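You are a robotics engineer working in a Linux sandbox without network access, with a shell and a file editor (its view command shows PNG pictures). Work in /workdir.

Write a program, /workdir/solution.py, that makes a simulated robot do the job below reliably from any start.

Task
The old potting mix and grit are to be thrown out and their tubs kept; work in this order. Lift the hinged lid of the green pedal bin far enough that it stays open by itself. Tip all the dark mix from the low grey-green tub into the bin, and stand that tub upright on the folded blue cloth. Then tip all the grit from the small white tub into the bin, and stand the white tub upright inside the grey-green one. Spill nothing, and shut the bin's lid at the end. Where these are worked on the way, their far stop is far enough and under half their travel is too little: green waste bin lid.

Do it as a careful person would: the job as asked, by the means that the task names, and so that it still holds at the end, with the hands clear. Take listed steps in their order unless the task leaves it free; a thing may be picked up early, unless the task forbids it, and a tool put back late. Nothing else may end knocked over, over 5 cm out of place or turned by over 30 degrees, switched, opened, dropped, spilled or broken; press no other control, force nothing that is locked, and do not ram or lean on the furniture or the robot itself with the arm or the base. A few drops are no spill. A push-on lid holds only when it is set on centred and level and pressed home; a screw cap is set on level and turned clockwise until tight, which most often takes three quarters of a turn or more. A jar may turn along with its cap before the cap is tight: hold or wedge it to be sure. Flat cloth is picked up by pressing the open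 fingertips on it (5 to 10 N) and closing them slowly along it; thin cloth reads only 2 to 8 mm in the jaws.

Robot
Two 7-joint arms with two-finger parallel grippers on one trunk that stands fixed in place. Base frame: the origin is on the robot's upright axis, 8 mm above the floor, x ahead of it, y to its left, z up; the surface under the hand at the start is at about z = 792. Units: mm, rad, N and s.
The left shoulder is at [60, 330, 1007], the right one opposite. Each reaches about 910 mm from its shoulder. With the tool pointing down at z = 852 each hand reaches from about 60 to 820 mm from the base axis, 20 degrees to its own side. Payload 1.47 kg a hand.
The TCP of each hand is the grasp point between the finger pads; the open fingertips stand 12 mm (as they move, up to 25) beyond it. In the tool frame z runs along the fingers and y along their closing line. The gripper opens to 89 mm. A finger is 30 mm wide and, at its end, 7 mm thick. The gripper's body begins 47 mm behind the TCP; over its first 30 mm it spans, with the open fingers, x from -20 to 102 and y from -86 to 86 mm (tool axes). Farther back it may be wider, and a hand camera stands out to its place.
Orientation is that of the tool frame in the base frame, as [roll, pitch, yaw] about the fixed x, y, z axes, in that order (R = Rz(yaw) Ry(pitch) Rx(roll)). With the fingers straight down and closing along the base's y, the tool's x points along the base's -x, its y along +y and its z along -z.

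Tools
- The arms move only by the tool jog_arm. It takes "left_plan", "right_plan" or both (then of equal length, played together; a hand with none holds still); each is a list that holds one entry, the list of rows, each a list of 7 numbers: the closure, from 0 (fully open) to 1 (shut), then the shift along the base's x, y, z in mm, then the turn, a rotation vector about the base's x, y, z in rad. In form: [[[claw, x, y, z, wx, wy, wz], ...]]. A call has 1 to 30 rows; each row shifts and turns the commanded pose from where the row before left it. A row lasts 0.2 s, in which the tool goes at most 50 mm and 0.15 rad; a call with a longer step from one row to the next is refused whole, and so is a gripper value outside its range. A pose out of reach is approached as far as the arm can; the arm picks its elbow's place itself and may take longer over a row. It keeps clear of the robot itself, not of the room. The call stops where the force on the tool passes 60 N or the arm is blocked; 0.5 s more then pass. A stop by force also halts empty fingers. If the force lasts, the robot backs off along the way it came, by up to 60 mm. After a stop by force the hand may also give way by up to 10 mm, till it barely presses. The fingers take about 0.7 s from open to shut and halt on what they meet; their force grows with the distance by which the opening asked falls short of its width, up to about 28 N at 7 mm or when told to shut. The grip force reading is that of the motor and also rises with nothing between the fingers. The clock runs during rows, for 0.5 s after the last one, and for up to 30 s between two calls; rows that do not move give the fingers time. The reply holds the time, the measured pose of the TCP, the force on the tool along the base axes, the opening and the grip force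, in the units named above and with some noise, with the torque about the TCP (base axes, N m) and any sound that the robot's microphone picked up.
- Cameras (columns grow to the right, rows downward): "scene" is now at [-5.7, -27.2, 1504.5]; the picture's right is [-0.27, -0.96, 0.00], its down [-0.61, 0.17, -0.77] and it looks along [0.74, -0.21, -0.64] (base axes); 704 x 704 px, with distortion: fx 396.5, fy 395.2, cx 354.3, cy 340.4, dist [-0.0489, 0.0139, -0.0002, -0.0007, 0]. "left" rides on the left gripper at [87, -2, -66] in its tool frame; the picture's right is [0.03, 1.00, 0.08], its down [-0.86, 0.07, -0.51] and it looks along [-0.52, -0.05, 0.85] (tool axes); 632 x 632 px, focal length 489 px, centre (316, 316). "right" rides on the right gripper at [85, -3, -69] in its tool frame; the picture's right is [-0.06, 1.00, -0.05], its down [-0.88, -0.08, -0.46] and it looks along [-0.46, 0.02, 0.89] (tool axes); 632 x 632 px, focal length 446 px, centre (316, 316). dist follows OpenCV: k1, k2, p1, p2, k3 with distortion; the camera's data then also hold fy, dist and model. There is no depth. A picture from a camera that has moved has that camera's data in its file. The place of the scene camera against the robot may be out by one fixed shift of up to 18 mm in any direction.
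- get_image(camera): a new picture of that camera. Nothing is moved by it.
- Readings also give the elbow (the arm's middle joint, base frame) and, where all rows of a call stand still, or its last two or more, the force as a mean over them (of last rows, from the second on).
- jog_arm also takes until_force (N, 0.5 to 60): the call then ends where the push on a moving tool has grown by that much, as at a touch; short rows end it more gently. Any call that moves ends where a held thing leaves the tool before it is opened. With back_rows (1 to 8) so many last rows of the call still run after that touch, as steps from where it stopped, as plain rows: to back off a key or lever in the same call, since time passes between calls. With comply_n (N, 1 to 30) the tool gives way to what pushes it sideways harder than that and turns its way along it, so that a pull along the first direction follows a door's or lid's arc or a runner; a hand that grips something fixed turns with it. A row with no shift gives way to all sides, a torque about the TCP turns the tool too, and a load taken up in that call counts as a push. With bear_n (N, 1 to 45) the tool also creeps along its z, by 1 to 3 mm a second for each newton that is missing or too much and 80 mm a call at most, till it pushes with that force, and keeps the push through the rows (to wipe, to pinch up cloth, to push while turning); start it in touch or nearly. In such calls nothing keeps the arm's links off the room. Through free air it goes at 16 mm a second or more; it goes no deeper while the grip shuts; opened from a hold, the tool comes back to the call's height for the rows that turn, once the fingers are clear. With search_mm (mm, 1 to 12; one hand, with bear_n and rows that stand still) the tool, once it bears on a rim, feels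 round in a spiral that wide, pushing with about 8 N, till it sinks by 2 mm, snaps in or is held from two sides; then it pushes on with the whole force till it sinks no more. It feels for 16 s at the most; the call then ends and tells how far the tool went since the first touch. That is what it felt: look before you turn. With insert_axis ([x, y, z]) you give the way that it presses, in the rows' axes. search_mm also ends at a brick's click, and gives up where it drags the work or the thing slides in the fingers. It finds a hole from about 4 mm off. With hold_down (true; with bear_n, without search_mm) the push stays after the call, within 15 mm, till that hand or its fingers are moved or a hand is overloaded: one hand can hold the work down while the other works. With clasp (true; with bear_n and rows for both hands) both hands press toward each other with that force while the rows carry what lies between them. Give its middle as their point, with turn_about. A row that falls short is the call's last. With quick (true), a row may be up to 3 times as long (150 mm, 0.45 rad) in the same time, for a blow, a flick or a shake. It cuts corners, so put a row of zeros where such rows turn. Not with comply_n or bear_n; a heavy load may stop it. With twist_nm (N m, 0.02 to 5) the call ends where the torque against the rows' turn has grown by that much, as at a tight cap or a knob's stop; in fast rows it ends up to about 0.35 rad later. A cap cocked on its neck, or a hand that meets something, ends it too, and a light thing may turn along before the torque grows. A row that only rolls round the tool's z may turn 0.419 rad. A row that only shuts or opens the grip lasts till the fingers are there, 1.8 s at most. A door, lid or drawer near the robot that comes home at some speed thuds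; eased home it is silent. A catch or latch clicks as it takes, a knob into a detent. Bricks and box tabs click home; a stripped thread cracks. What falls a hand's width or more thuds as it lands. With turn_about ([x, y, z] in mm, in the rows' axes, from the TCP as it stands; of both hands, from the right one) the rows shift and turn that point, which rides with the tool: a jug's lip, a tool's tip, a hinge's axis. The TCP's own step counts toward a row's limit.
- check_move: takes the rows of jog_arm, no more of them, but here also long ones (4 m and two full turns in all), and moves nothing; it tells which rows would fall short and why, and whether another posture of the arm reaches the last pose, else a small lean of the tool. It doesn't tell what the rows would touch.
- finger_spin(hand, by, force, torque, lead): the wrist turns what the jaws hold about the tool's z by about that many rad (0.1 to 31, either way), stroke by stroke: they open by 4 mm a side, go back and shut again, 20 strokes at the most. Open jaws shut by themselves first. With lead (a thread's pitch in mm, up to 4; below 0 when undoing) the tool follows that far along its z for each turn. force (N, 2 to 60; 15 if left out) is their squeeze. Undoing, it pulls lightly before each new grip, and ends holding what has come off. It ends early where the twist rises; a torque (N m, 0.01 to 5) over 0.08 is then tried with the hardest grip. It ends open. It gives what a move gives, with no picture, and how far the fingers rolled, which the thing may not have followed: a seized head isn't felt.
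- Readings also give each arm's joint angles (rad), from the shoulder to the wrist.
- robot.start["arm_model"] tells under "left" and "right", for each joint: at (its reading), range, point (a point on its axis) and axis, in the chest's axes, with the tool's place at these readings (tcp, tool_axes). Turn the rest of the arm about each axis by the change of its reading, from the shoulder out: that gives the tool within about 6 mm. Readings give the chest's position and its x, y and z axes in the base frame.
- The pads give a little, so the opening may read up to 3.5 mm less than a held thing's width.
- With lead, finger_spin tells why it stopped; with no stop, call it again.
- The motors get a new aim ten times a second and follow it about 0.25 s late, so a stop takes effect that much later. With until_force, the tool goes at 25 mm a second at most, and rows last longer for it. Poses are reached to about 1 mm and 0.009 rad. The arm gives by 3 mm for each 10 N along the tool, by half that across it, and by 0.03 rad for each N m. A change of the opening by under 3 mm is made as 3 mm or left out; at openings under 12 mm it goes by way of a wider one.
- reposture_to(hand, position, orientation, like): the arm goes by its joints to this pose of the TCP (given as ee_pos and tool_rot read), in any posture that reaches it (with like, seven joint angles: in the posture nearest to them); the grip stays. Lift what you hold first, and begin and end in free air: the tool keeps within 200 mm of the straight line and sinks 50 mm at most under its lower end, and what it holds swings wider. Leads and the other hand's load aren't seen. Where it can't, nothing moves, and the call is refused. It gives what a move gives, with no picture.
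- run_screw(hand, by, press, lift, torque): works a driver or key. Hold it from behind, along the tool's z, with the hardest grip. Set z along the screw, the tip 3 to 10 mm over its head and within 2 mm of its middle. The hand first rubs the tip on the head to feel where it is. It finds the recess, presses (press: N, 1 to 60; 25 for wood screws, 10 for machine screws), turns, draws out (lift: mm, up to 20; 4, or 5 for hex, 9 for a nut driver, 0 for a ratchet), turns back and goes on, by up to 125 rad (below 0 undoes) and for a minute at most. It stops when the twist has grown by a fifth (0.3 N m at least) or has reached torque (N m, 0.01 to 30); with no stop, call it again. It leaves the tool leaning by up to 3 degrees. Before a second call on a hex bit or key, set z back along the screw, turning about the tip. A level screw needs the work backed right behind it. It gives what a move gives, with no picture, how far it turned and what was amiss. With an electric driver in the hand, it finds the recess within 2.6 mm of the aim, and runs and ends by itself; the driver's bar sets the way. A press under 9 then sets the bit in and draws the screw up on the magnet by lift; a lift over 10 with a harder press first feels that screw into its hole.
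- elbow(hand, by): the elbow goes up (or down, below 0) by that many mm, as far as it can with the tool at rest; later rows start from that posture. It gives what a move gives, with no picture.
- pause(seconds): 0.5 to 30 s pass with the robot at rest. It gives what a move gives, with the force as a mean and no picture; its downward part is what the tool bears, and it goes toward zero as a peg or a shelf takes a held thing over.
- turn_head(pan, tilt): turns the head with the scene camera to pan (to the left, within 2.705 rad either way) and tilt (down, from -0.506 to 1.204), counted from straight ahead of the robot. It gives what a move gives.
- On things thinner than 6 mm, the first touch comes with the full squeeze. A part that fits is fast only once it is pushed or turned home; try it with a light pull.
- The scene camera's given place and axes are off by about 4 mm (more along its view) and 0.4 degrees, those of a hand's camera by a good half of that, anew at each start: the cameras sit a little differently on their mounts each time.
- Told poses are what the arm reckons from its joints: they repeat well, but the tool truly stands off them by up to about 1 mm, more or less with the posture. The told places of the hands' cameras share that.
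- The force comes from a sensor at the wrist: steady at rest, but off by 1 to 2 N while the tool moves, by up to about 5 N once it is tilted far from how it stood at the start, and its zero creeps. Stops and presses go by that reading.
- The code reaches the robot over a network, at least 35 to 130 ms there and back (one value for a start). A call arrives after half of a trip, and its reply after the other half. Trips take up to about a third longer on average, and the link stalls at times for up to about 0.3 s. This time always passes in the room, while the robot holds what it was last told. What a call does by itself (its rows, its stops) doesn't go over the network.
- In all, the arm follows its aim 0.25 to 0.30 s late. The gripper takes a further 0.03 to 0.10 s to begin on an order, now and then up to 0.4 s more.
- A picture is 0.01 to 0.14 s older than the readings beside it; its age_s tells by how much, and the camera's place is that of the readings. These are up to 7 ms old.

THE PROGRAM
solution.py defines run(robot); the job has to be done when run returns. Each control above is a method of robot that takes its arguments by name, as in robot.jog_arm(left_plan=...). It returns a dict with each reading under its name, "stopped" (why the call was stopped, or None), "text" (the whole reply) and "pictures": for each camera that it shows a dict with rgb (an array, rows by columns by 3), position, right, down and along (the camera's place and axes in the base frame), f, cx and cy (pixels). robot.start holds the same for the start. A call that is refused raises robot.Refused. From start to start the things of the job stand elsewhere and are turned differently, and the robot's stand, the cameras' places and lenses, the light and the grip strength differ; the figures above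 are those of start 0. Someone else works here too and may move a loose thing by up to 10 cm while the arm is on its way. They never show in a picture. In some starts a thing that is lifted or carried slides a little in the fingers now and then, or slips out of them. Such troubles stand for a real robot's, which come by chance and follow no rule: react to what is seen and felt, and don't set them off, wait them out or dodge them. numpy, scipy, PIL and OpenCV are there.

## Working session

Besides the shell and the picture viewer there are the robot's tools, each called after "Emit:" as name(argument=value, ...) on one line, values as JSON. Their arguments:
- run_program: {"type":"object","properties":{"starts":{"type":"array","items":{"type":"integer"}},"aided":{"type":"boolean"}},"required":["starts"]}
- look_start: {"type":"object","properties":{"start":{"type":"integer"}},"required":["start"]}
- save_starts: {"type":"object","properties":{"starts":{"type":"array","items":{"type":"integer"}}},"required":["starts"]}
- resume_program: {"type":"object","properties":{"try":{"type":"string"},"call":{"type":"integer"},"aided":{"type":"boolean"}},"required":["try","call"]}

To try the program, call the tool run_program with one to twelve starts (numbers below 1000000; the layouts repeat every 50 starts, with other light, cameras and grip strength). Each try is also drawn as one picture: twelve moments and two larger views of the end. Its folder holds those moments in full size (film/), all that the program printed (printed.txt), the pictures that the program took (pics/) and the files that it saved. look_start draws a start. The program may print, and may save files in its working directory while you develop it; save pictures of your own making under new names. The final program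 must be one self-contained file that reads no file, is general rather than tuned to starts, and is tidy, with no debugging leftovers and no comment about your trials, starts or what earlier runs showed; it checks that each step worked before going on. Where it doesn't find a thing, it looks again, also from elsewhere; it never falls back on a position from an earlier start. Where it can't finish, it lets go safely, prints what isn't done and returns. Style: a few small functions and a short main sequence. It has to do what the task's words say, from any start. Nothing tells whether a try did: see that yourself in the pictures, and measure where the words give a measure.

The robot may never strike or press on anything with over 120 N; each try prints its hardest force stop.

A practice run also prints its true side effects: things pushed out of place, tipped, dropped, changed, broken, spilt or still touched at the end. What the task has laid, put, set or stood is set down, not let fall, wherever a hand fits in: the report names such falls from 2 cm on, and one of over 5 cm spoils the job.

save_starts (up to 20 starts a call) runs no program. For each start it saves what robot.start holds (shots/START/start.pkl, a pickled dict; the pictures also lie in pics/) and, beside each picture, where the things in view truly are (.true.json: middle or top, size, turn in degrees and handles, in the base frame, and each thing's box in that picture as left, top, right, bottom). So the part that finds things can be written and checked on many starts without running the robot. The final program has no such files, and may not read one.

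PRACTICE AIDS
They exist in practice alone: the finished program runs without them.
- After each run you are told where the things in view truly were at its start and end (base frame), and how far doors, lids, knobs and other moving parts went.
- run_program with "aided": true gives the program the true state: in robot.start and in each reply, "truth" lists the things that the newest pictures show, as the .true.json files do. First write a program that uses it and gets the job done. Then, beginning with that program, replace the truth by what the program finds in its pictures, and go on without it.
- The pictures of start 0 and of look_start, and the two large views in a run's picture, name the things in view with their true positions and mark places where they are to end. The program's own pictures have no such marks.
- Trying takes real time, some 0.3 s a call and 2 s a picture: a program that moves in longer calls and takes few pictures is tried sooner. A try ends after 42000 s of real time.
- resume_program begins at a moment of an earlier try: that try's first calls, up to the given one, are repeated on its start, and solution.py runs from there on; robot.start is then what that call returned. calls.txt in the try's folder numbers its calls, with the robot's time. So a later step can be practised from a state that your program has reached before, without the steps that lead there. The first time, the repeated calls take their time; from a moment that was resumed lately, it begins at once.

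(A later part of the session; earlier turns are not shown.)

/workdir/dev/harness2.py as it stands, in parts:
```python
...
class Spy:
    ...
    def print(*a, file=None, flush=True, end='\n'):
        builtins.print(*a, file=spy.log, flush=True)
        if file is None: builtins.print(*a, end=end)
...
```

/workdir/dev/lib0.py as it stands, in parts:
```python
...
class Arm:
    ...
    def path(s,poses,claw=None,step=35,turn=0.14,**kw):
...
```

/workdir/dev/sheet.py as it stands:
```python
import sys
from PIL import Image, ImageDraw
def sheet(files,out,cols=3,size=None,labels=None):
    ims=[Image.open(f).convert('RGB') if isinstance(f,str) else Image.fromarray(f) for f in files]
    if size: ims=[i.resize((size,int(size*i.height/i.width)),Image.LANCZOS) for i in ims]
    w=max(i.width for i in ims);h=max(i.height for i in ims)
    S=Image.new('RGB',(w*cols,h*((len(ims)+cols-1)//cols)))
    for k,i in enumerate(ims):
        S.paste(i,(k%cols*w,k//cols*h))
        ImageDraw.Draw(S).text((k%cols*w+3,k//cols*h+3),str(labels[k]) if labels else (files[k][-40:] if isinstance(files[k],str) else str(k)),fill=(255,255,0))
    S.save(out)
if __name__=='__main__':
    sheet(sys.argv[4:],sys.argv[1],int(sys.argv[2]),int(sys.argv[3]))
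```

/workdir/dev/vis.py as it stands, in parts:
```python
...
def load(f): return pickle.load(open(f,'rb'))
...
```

View /tmp/last_024.png

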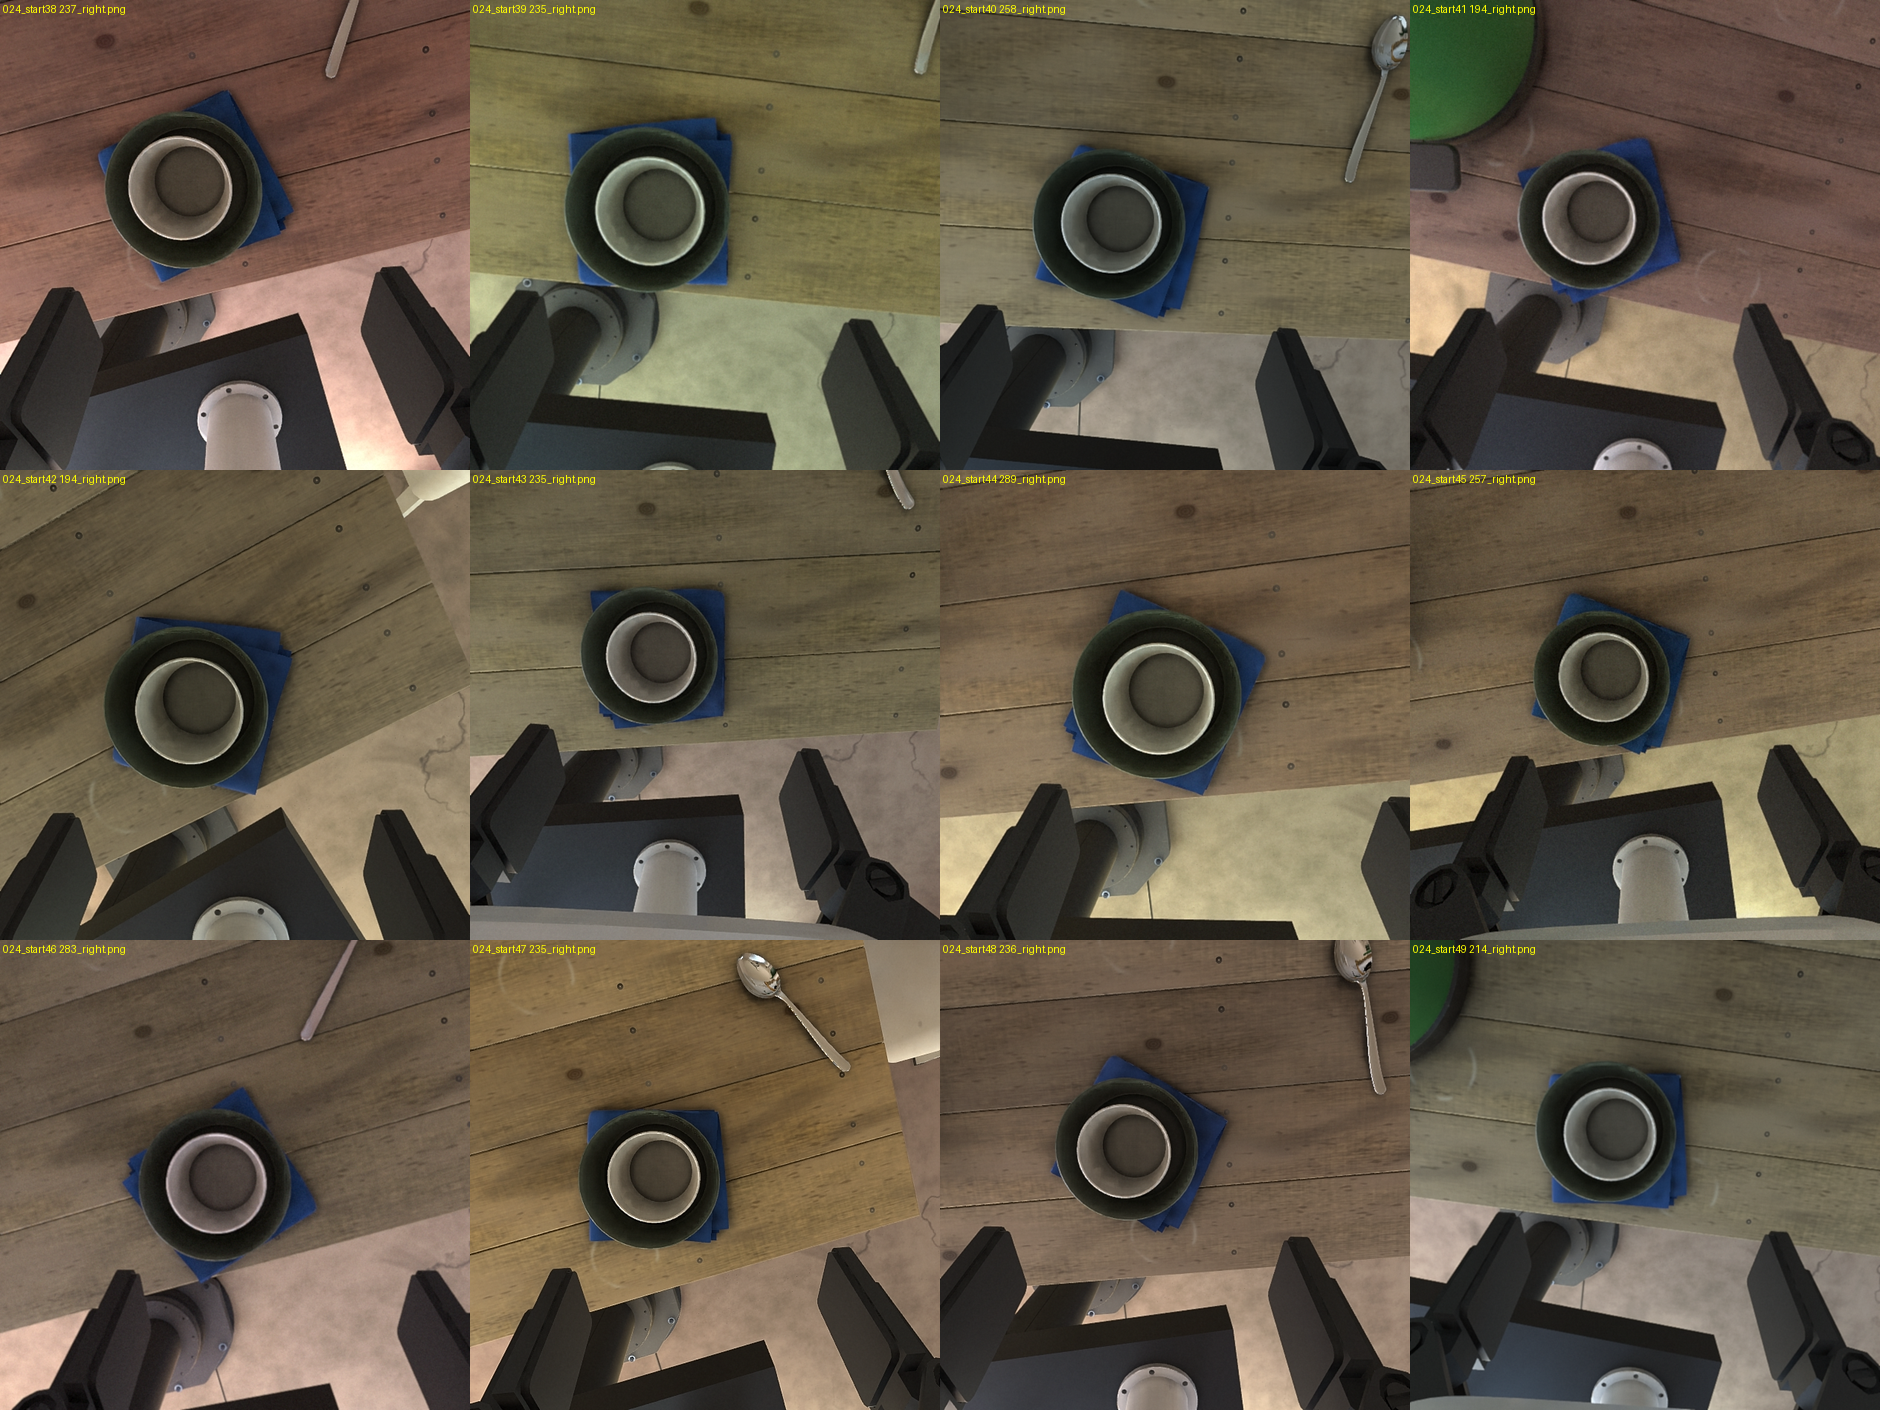

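View /tmp/last_023.png

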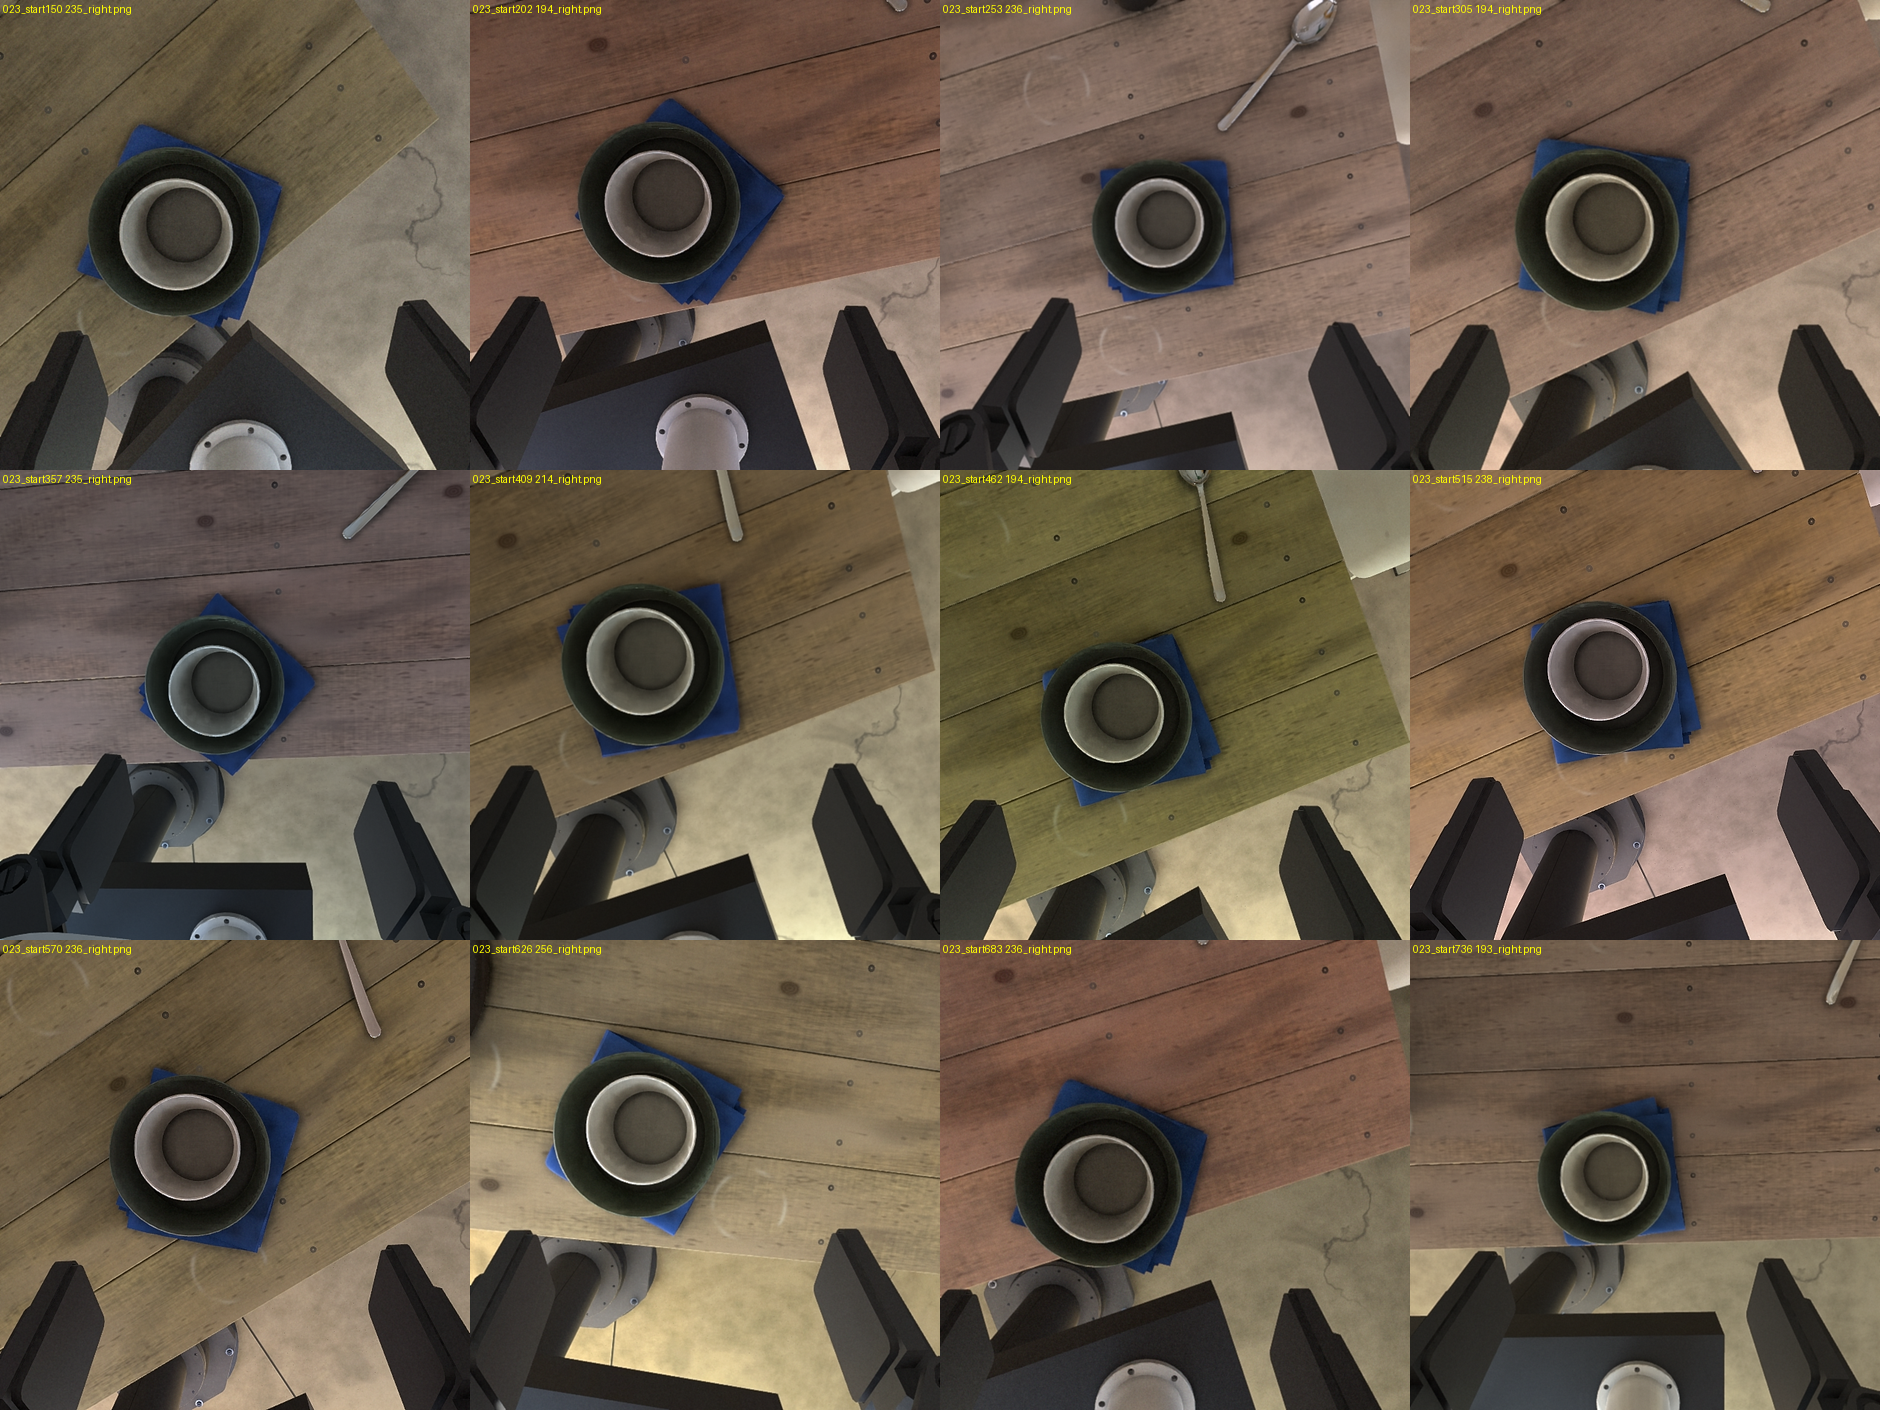

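View /workdir/runs/024_start44/film.png

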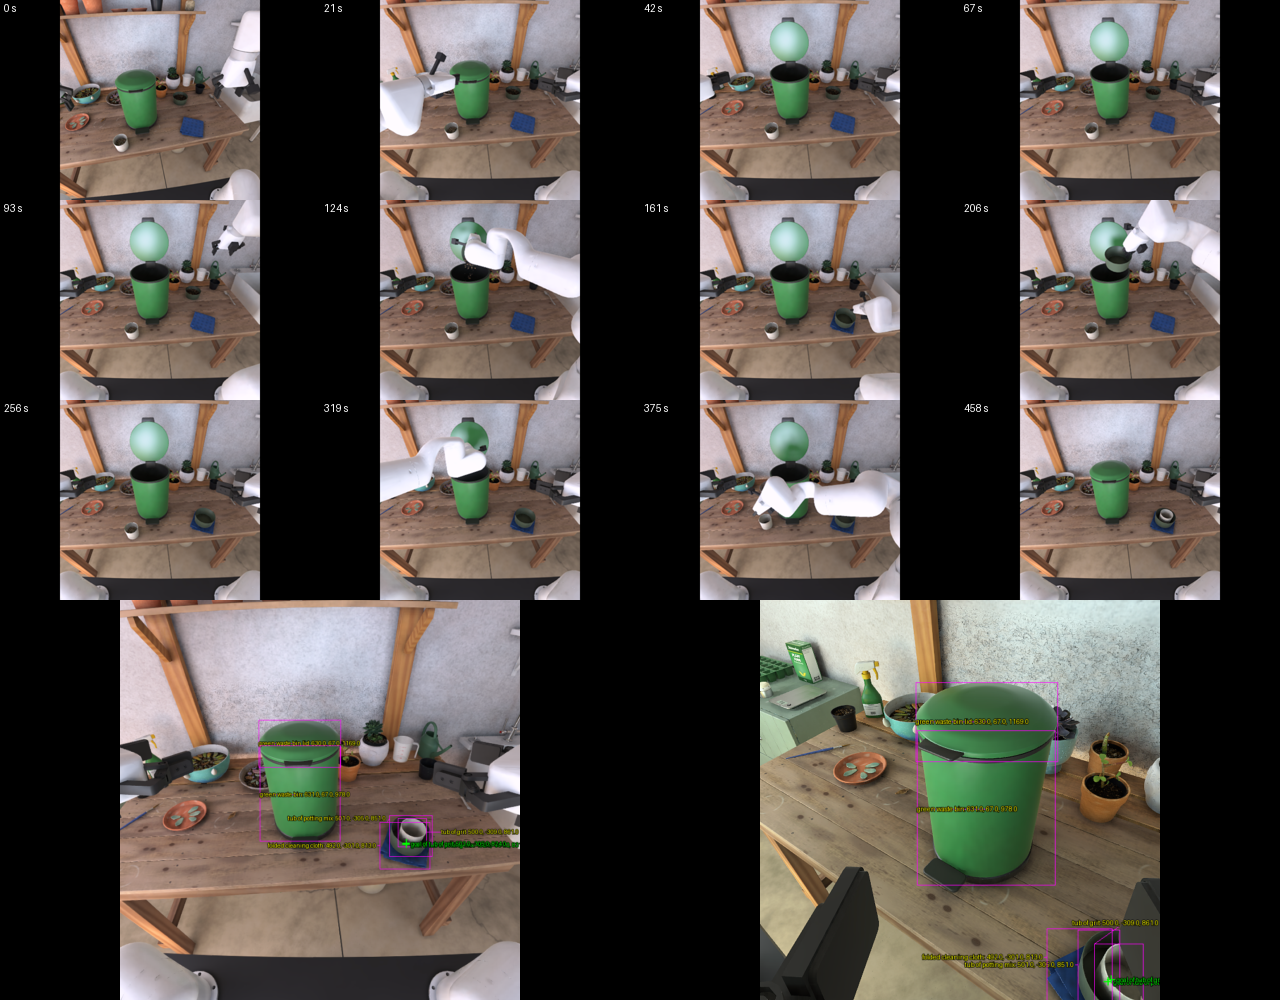

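```bash
cd /workdir; sed -n 60,130p runs/024_start44/calls.txt | cut -c1-200; cat > /tmp/mixfloor.py <<'E'
import sys, glob, json, os
import numpy as np
from PIL import Image
sys.path.insert(0,'/workdir/dev')
from sheet import sheet
ims=[];labels=[]
for d in sorted(glob.glob('/workdir/runs/02[34]_start*')):
    pics=[]
    for f in sorted(glob.glob(d+'/pics/*_right.png')):
        c=json.load(open(f[:-4]+'.json'))
        if c['along'][2]<-0.8: pics.append((f,np.array(c['position'])))
    ref=pics[-2][1]
    n=int(os.path.basename(pics[-1][0])[:3])
    same=[f for f,p in pics if np.linalg.norm(p-ref)<30 and int(os.path.basename(f)[:3])<n-12]
    f=same[-1]
    a=np.asarray(Image.open(f).convert('RGB'))[140:440,100:400]/255.
    ims.append(np.uint8(255*np.clip(a*2.2,0,1)**0.6));labels.append(os.path.basename(d)[4:]+' '+os.path.basename(f))
sheet(ims,'/tmp/mixfloor.png',6,None,labels)
E
python3 /tmp/mixfloor.py
```

```text
60 87.6 s check_move
61 91.2 s jog_arm
62 91.2 s get_image
63 92.7 s check_move
64 95.5 s jog_arm
65 95.5 s get_image
66 97.1 s jog_arm
67 97.2 s check_move
68 99.5 s jog_arm
69 99.6 s get_image
70 102.8 s jog_arm
71 102.9 s get_image
72 103.9 s jog_arm
73 105.9 s jog_arm
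74 107.0 s jog_arm
75 107.0 s check_move
76 109.4 s jog_arm
77 109.5 s check_move
78 113.7 s jog_arm
79 113.7 s get_image
80 113.8 s check_move
81 117.0 s jog_arm
82 117.0 s get_image
83 117.1 s check_move
84 123.7 s jog_arm
85 130.1 s jog_arm
86 136.8 s jog_arm
87 139.1 s jog_arm
88 139.2 s check_move
89 143.2 s jog_arm
90 149.8 s jog_arm
91 153.3 s jog_arm
92 154.3 s jog_arm
93 154.4 s check_move
94 160.8 s jog_arm
95 160.8 s check_move
96 162.4 s jog_arm
97 162.5 s get_image
98 162.7 s check_move
99 164.5 s jog_arm
100 164.6 s get_image
101 164.7 s check_move
102 166.5 s jog_arm
103 166.5 s get_image
104 168.1 s jog_arm
105 168.1 s check_move
106 170.2 s jog_arm
107 170.2 s get_image
108 173.5 s jog_arm
109 173.5 s get_image
110 174.6 s jog_arm
111 176.6 s jog_arm
112 177.6 s jog_arm
113 177.6 s check_move
114 179.2 s jog_arm
115 179.3 s check_move
116 182.7 s jog_arm
117 182.8 s get_image
118 182.8 s check_move
119 185.9 s jog_arm
120 186.0 s get_image
121 186.1 s check_move
122 192.7 s jog_arm
123 199.1 s jog_arm
124 205.8 s jog_arm
125 208.2 s jog_arm
126 208.3 s check_move
127 211.5 s jog_arm
128 218.1 s jog_arm
129 221.8 s jog_arm
130 222.8 s jog_arm
```

View /tmp/mixfloor.png

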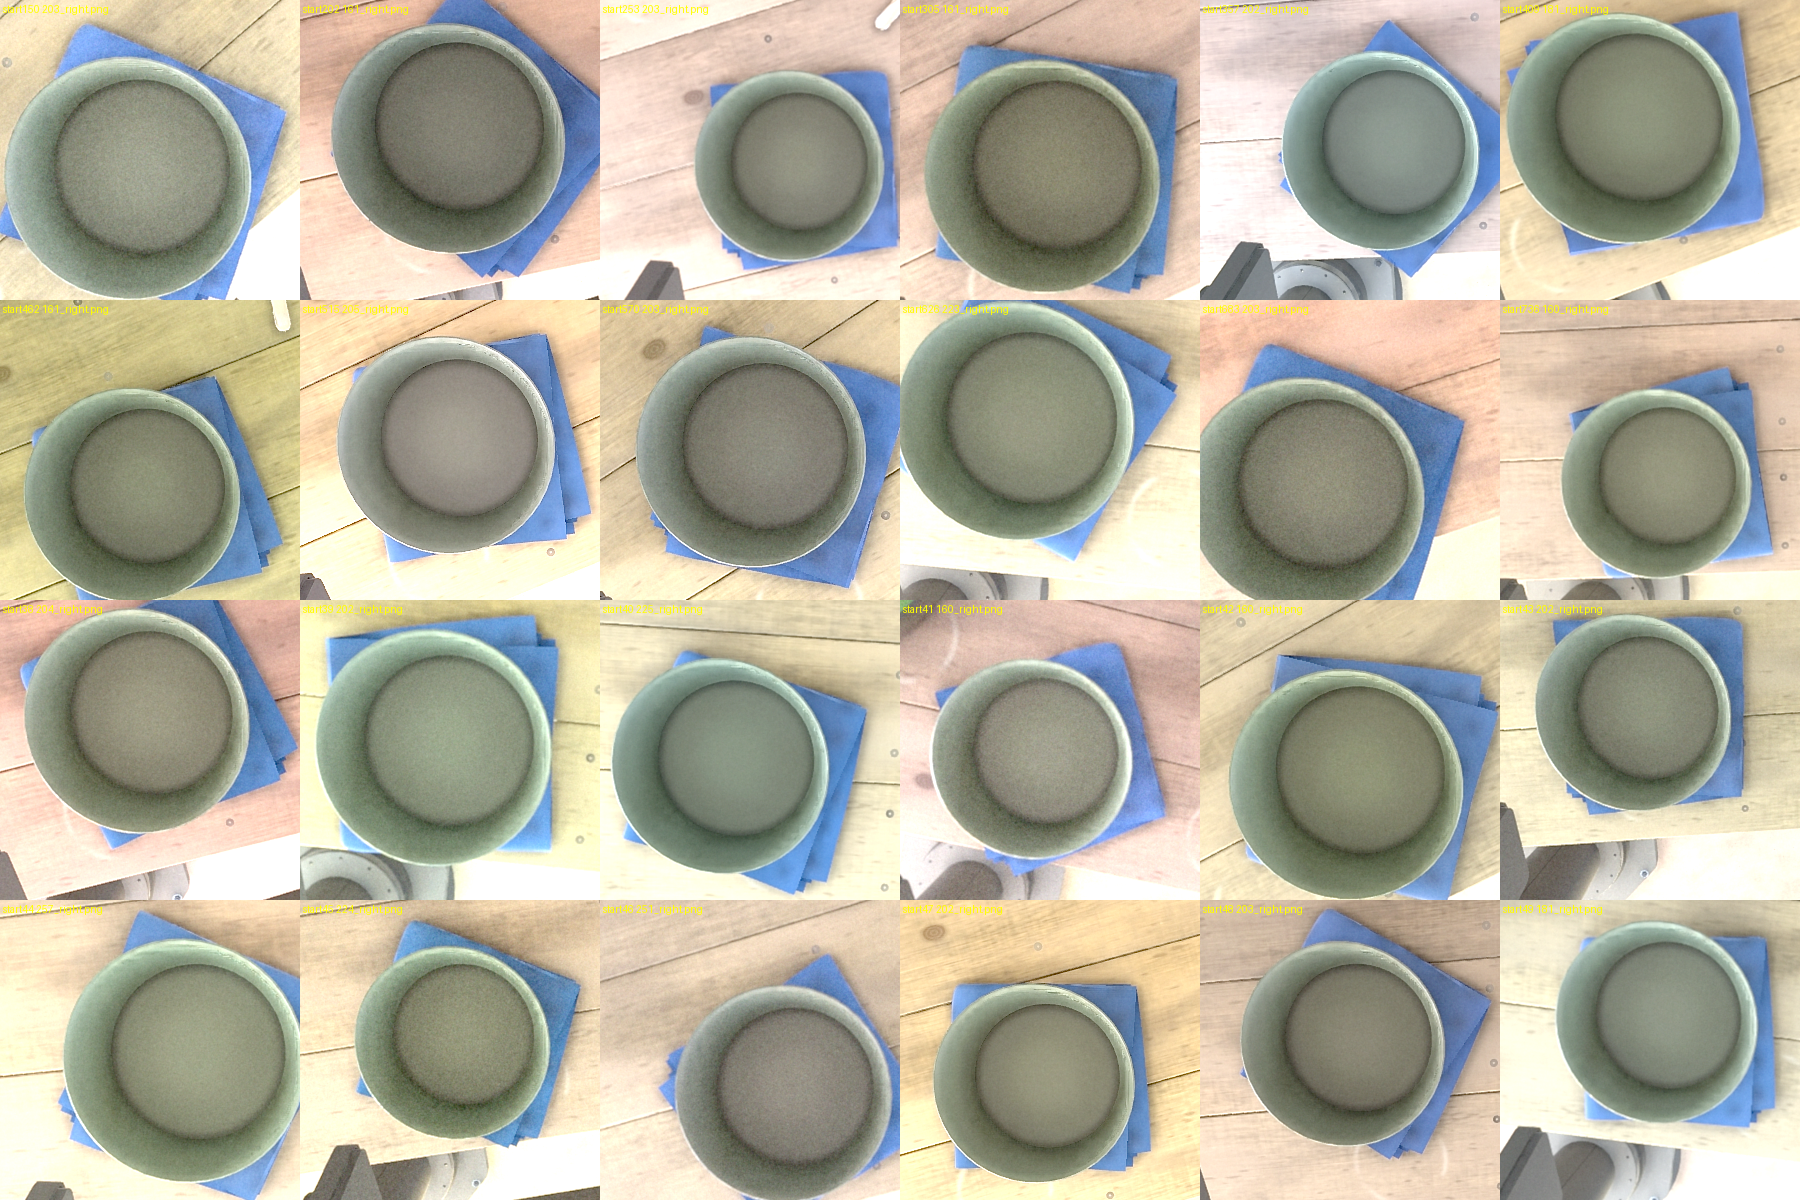

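```bash
cd /workdir; cat > /tmp/pours.py <<'E'
import glob,os,sys
sys.path.insert(0,'/workdir/dev')
from sheet import sheet
more=0
for d in sorted(glob.glob('/workdir/runs/02[34]_start*')):
    rows=[l.split() for l in open(d+'/calls.txt') if l[0].isdigit()]
    n=[int(r[0]) for r in rows];t=[float(r[1]) for r in rows];k=[r[3] for r in rows]
    p=[n[i] for i in range(len(k)-5) if k[i:i+5]==['get_image','check_move','jog_arm','jog_arm','jog_arm'] and all(t[j+1]-t[j]>5.5 for j in (i+1,i+2,i+3))]
    more+=len(p)>2
    print(os.path.basename(d),len(rows),t[-1],p)
print(more)
E
python3 /tmp/pours.py; ls runs/024_start44/pics/*.png | sed -n '22,63p' | xargs python3 dev/sheet.py /tmp/s44.png 7 270;  ls runs/024_start46/pics/*.png | sed -n '22,63p' | xargs python3 dev/sheet.py /tmp/s46.png 7 270
```

```text
023_start150 225 377.4 [62, 100, 149]
023_start202 188 302.2 [62, 111]
023_start253 225 370.6 [62, 100, 149]
023_start305 187 316.6 [62, 111]
023_start357 224 383.5 [61, 99, 148]
023_start409 206 347.1 [81, 130]
023_start462 187 300.7 [62, 111]
023_start515 228 369.6 [81, 130]
023_start570 225 379.2 [61, 99, 148]
023_start626 244 413.3 [81, 119, 168]
023_start683 226 373.3 [62, 100, 149]
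023_start736 186 310.9 [61, 110]
024_start38 226 387.0 [63, 101, 150]
024_start39 224 379.7 [61, 99, 148]
024_start40 246 413.9 [82, 120, 169]
024_start41 188 312.3 [62, 111]
024_start42 187 303.2 [62, 111]
024_start43 224 376.4 [61, 99, 148]
024_start44 275 457.6 [82, 120, 199]
024_start45 245 403.5 [82, 120, 169]
024_start46 269 463.0 [61, 99, 148, 193]
024_start47 224 377.0 [61, 99, 148]
024_start48 225 372.2 [62, 100, 149]
024_start49 207 341.5 [82, 131]
15
```

View /tmp/s44.png

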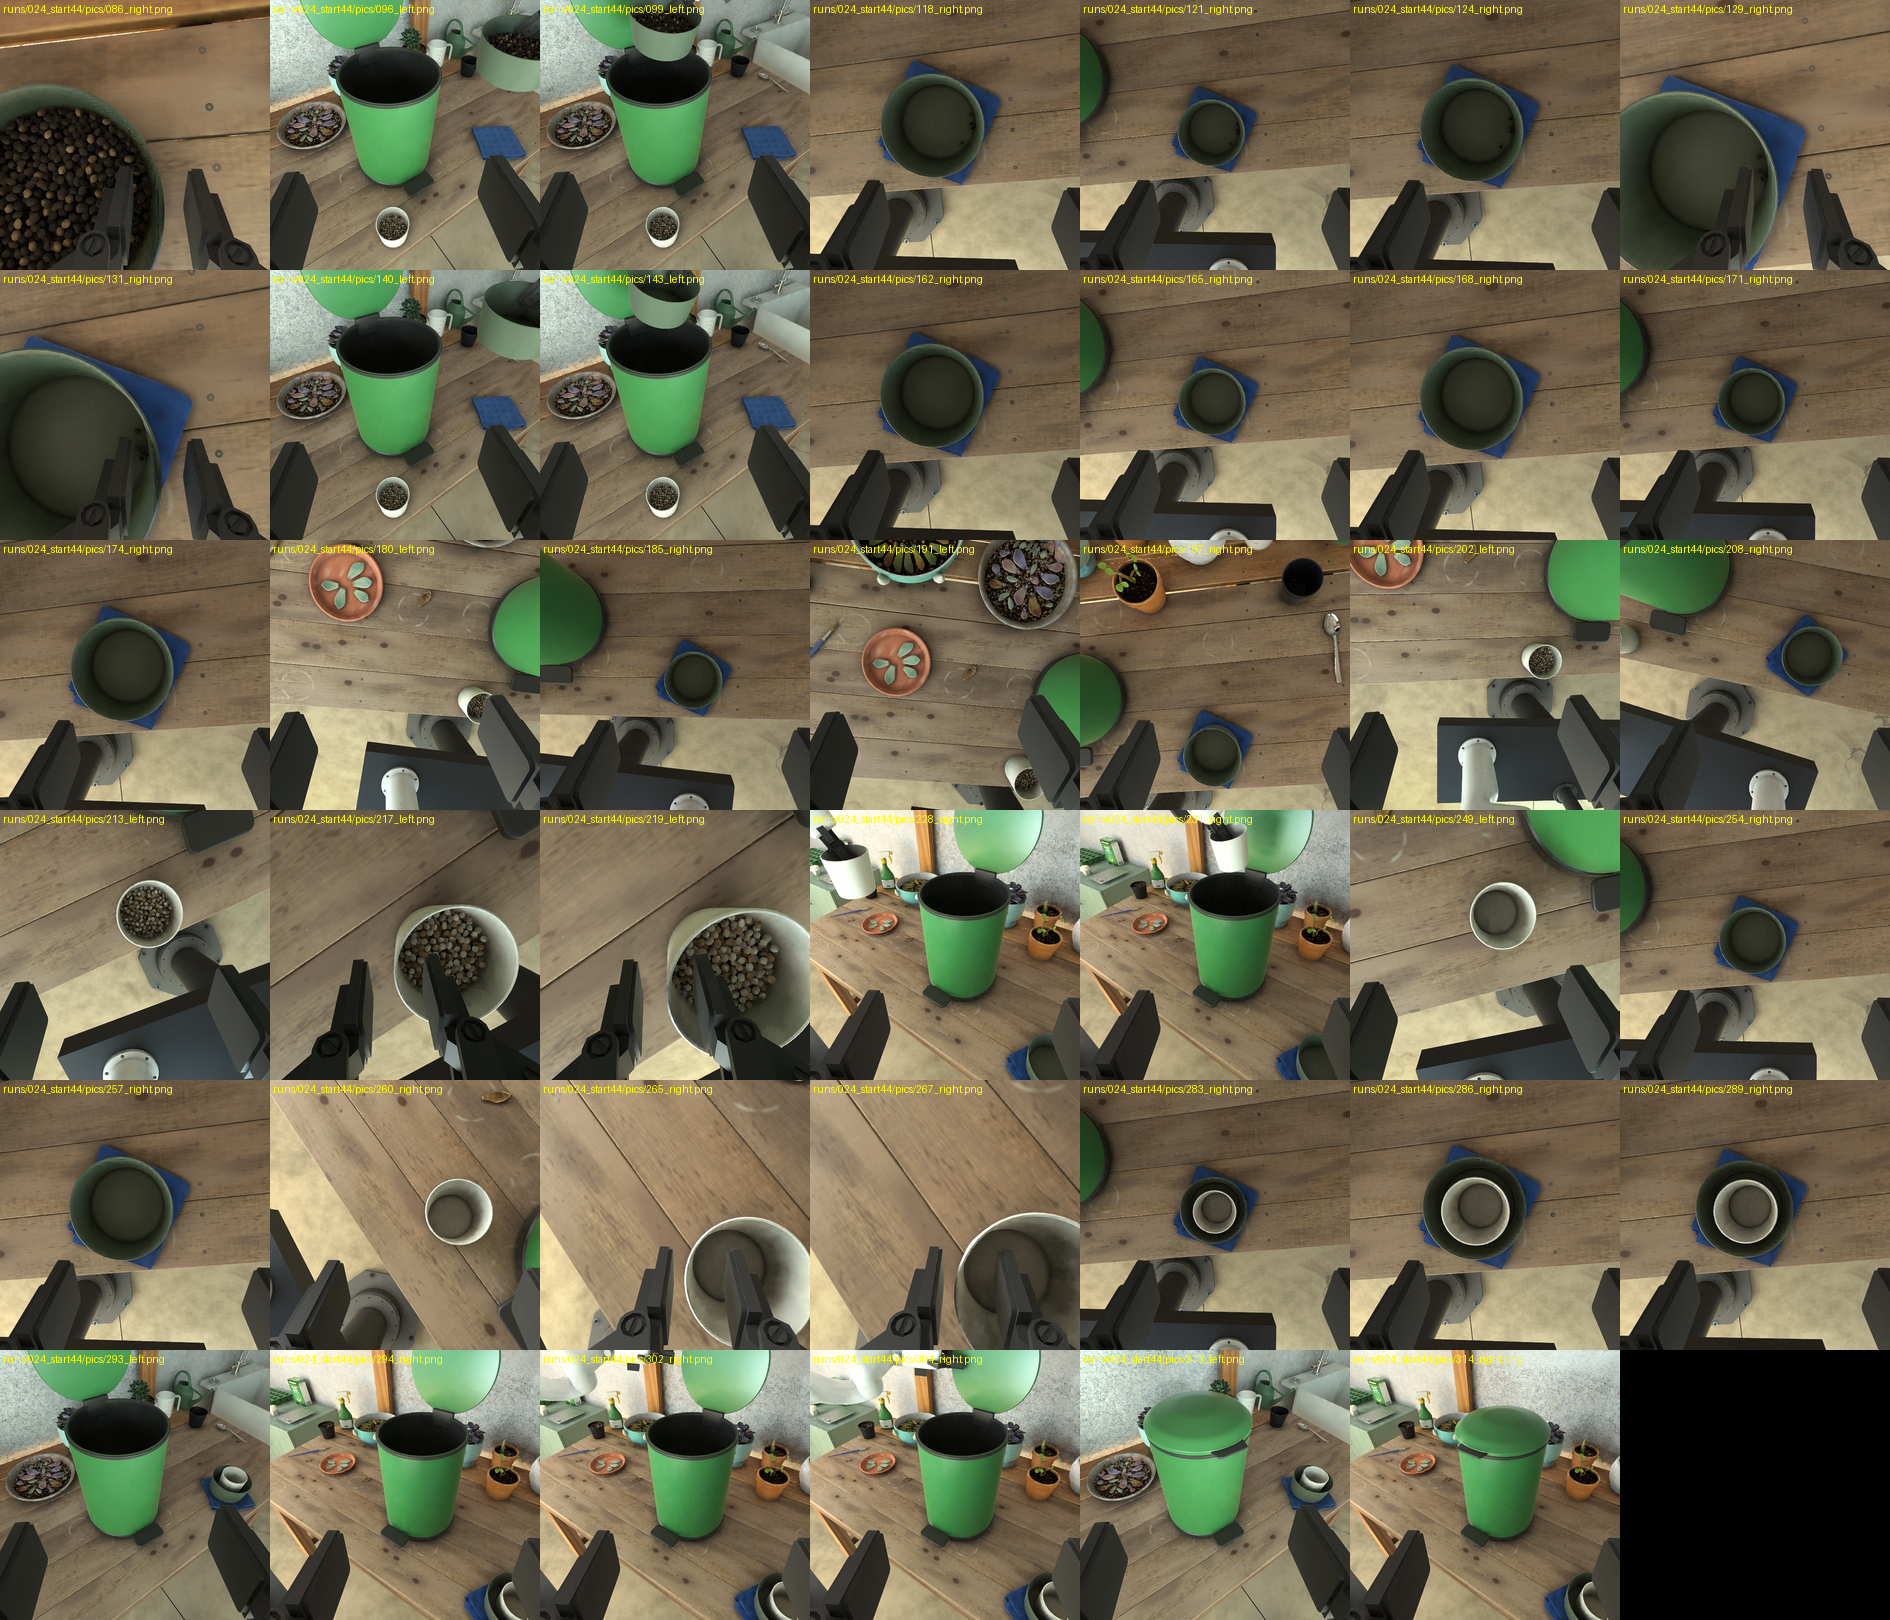

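View /tmp/s46.png

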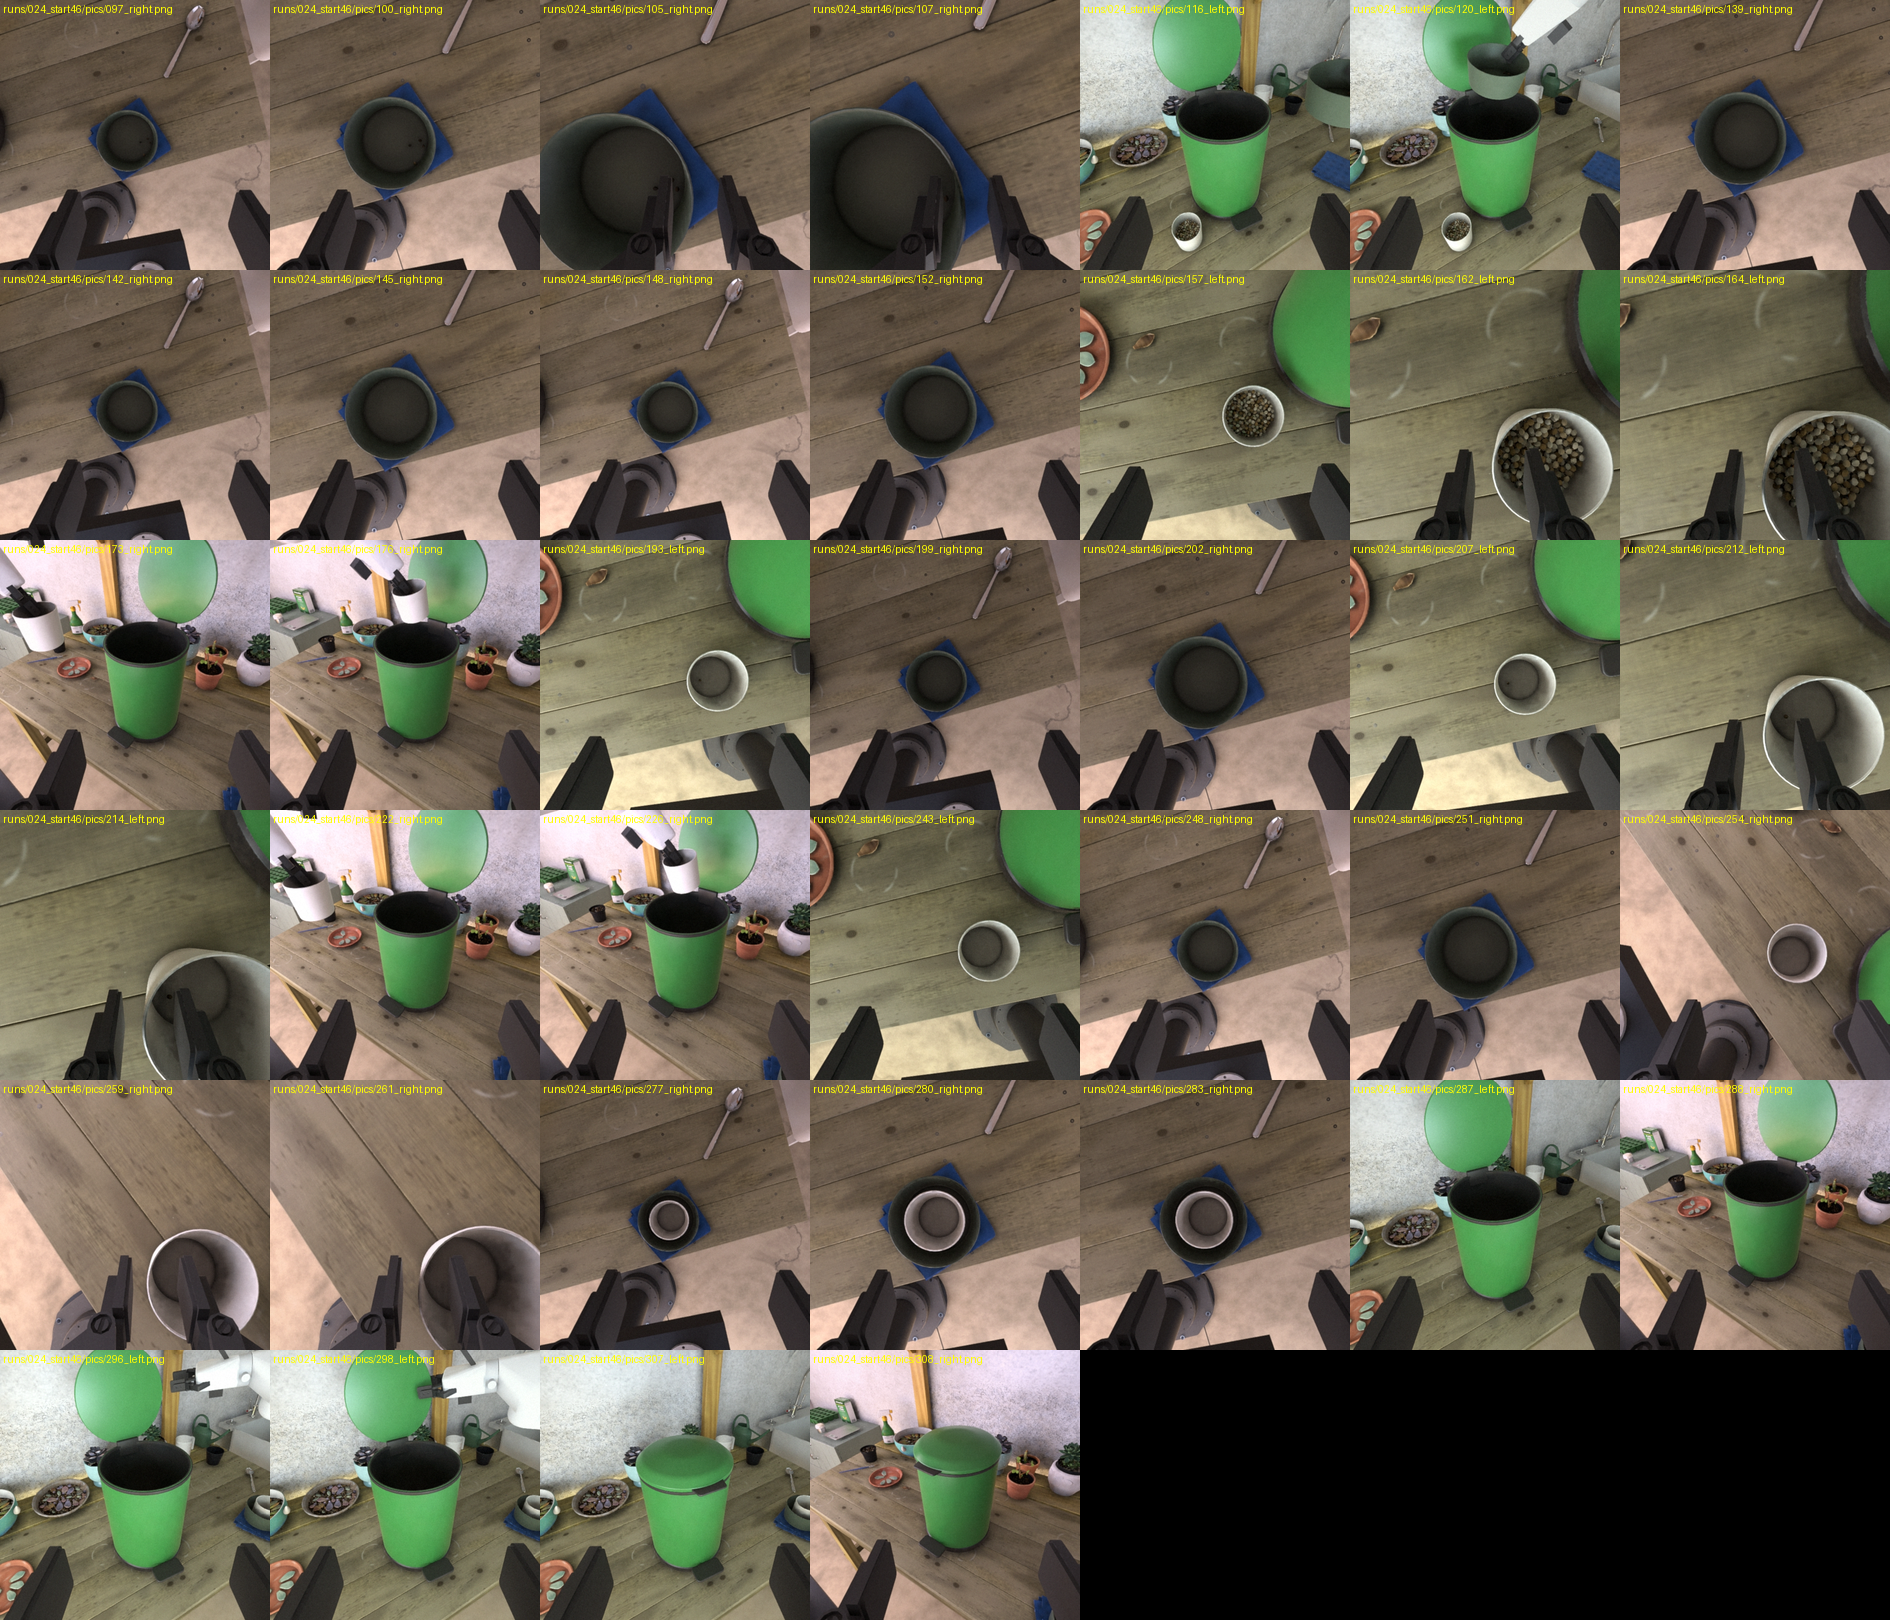

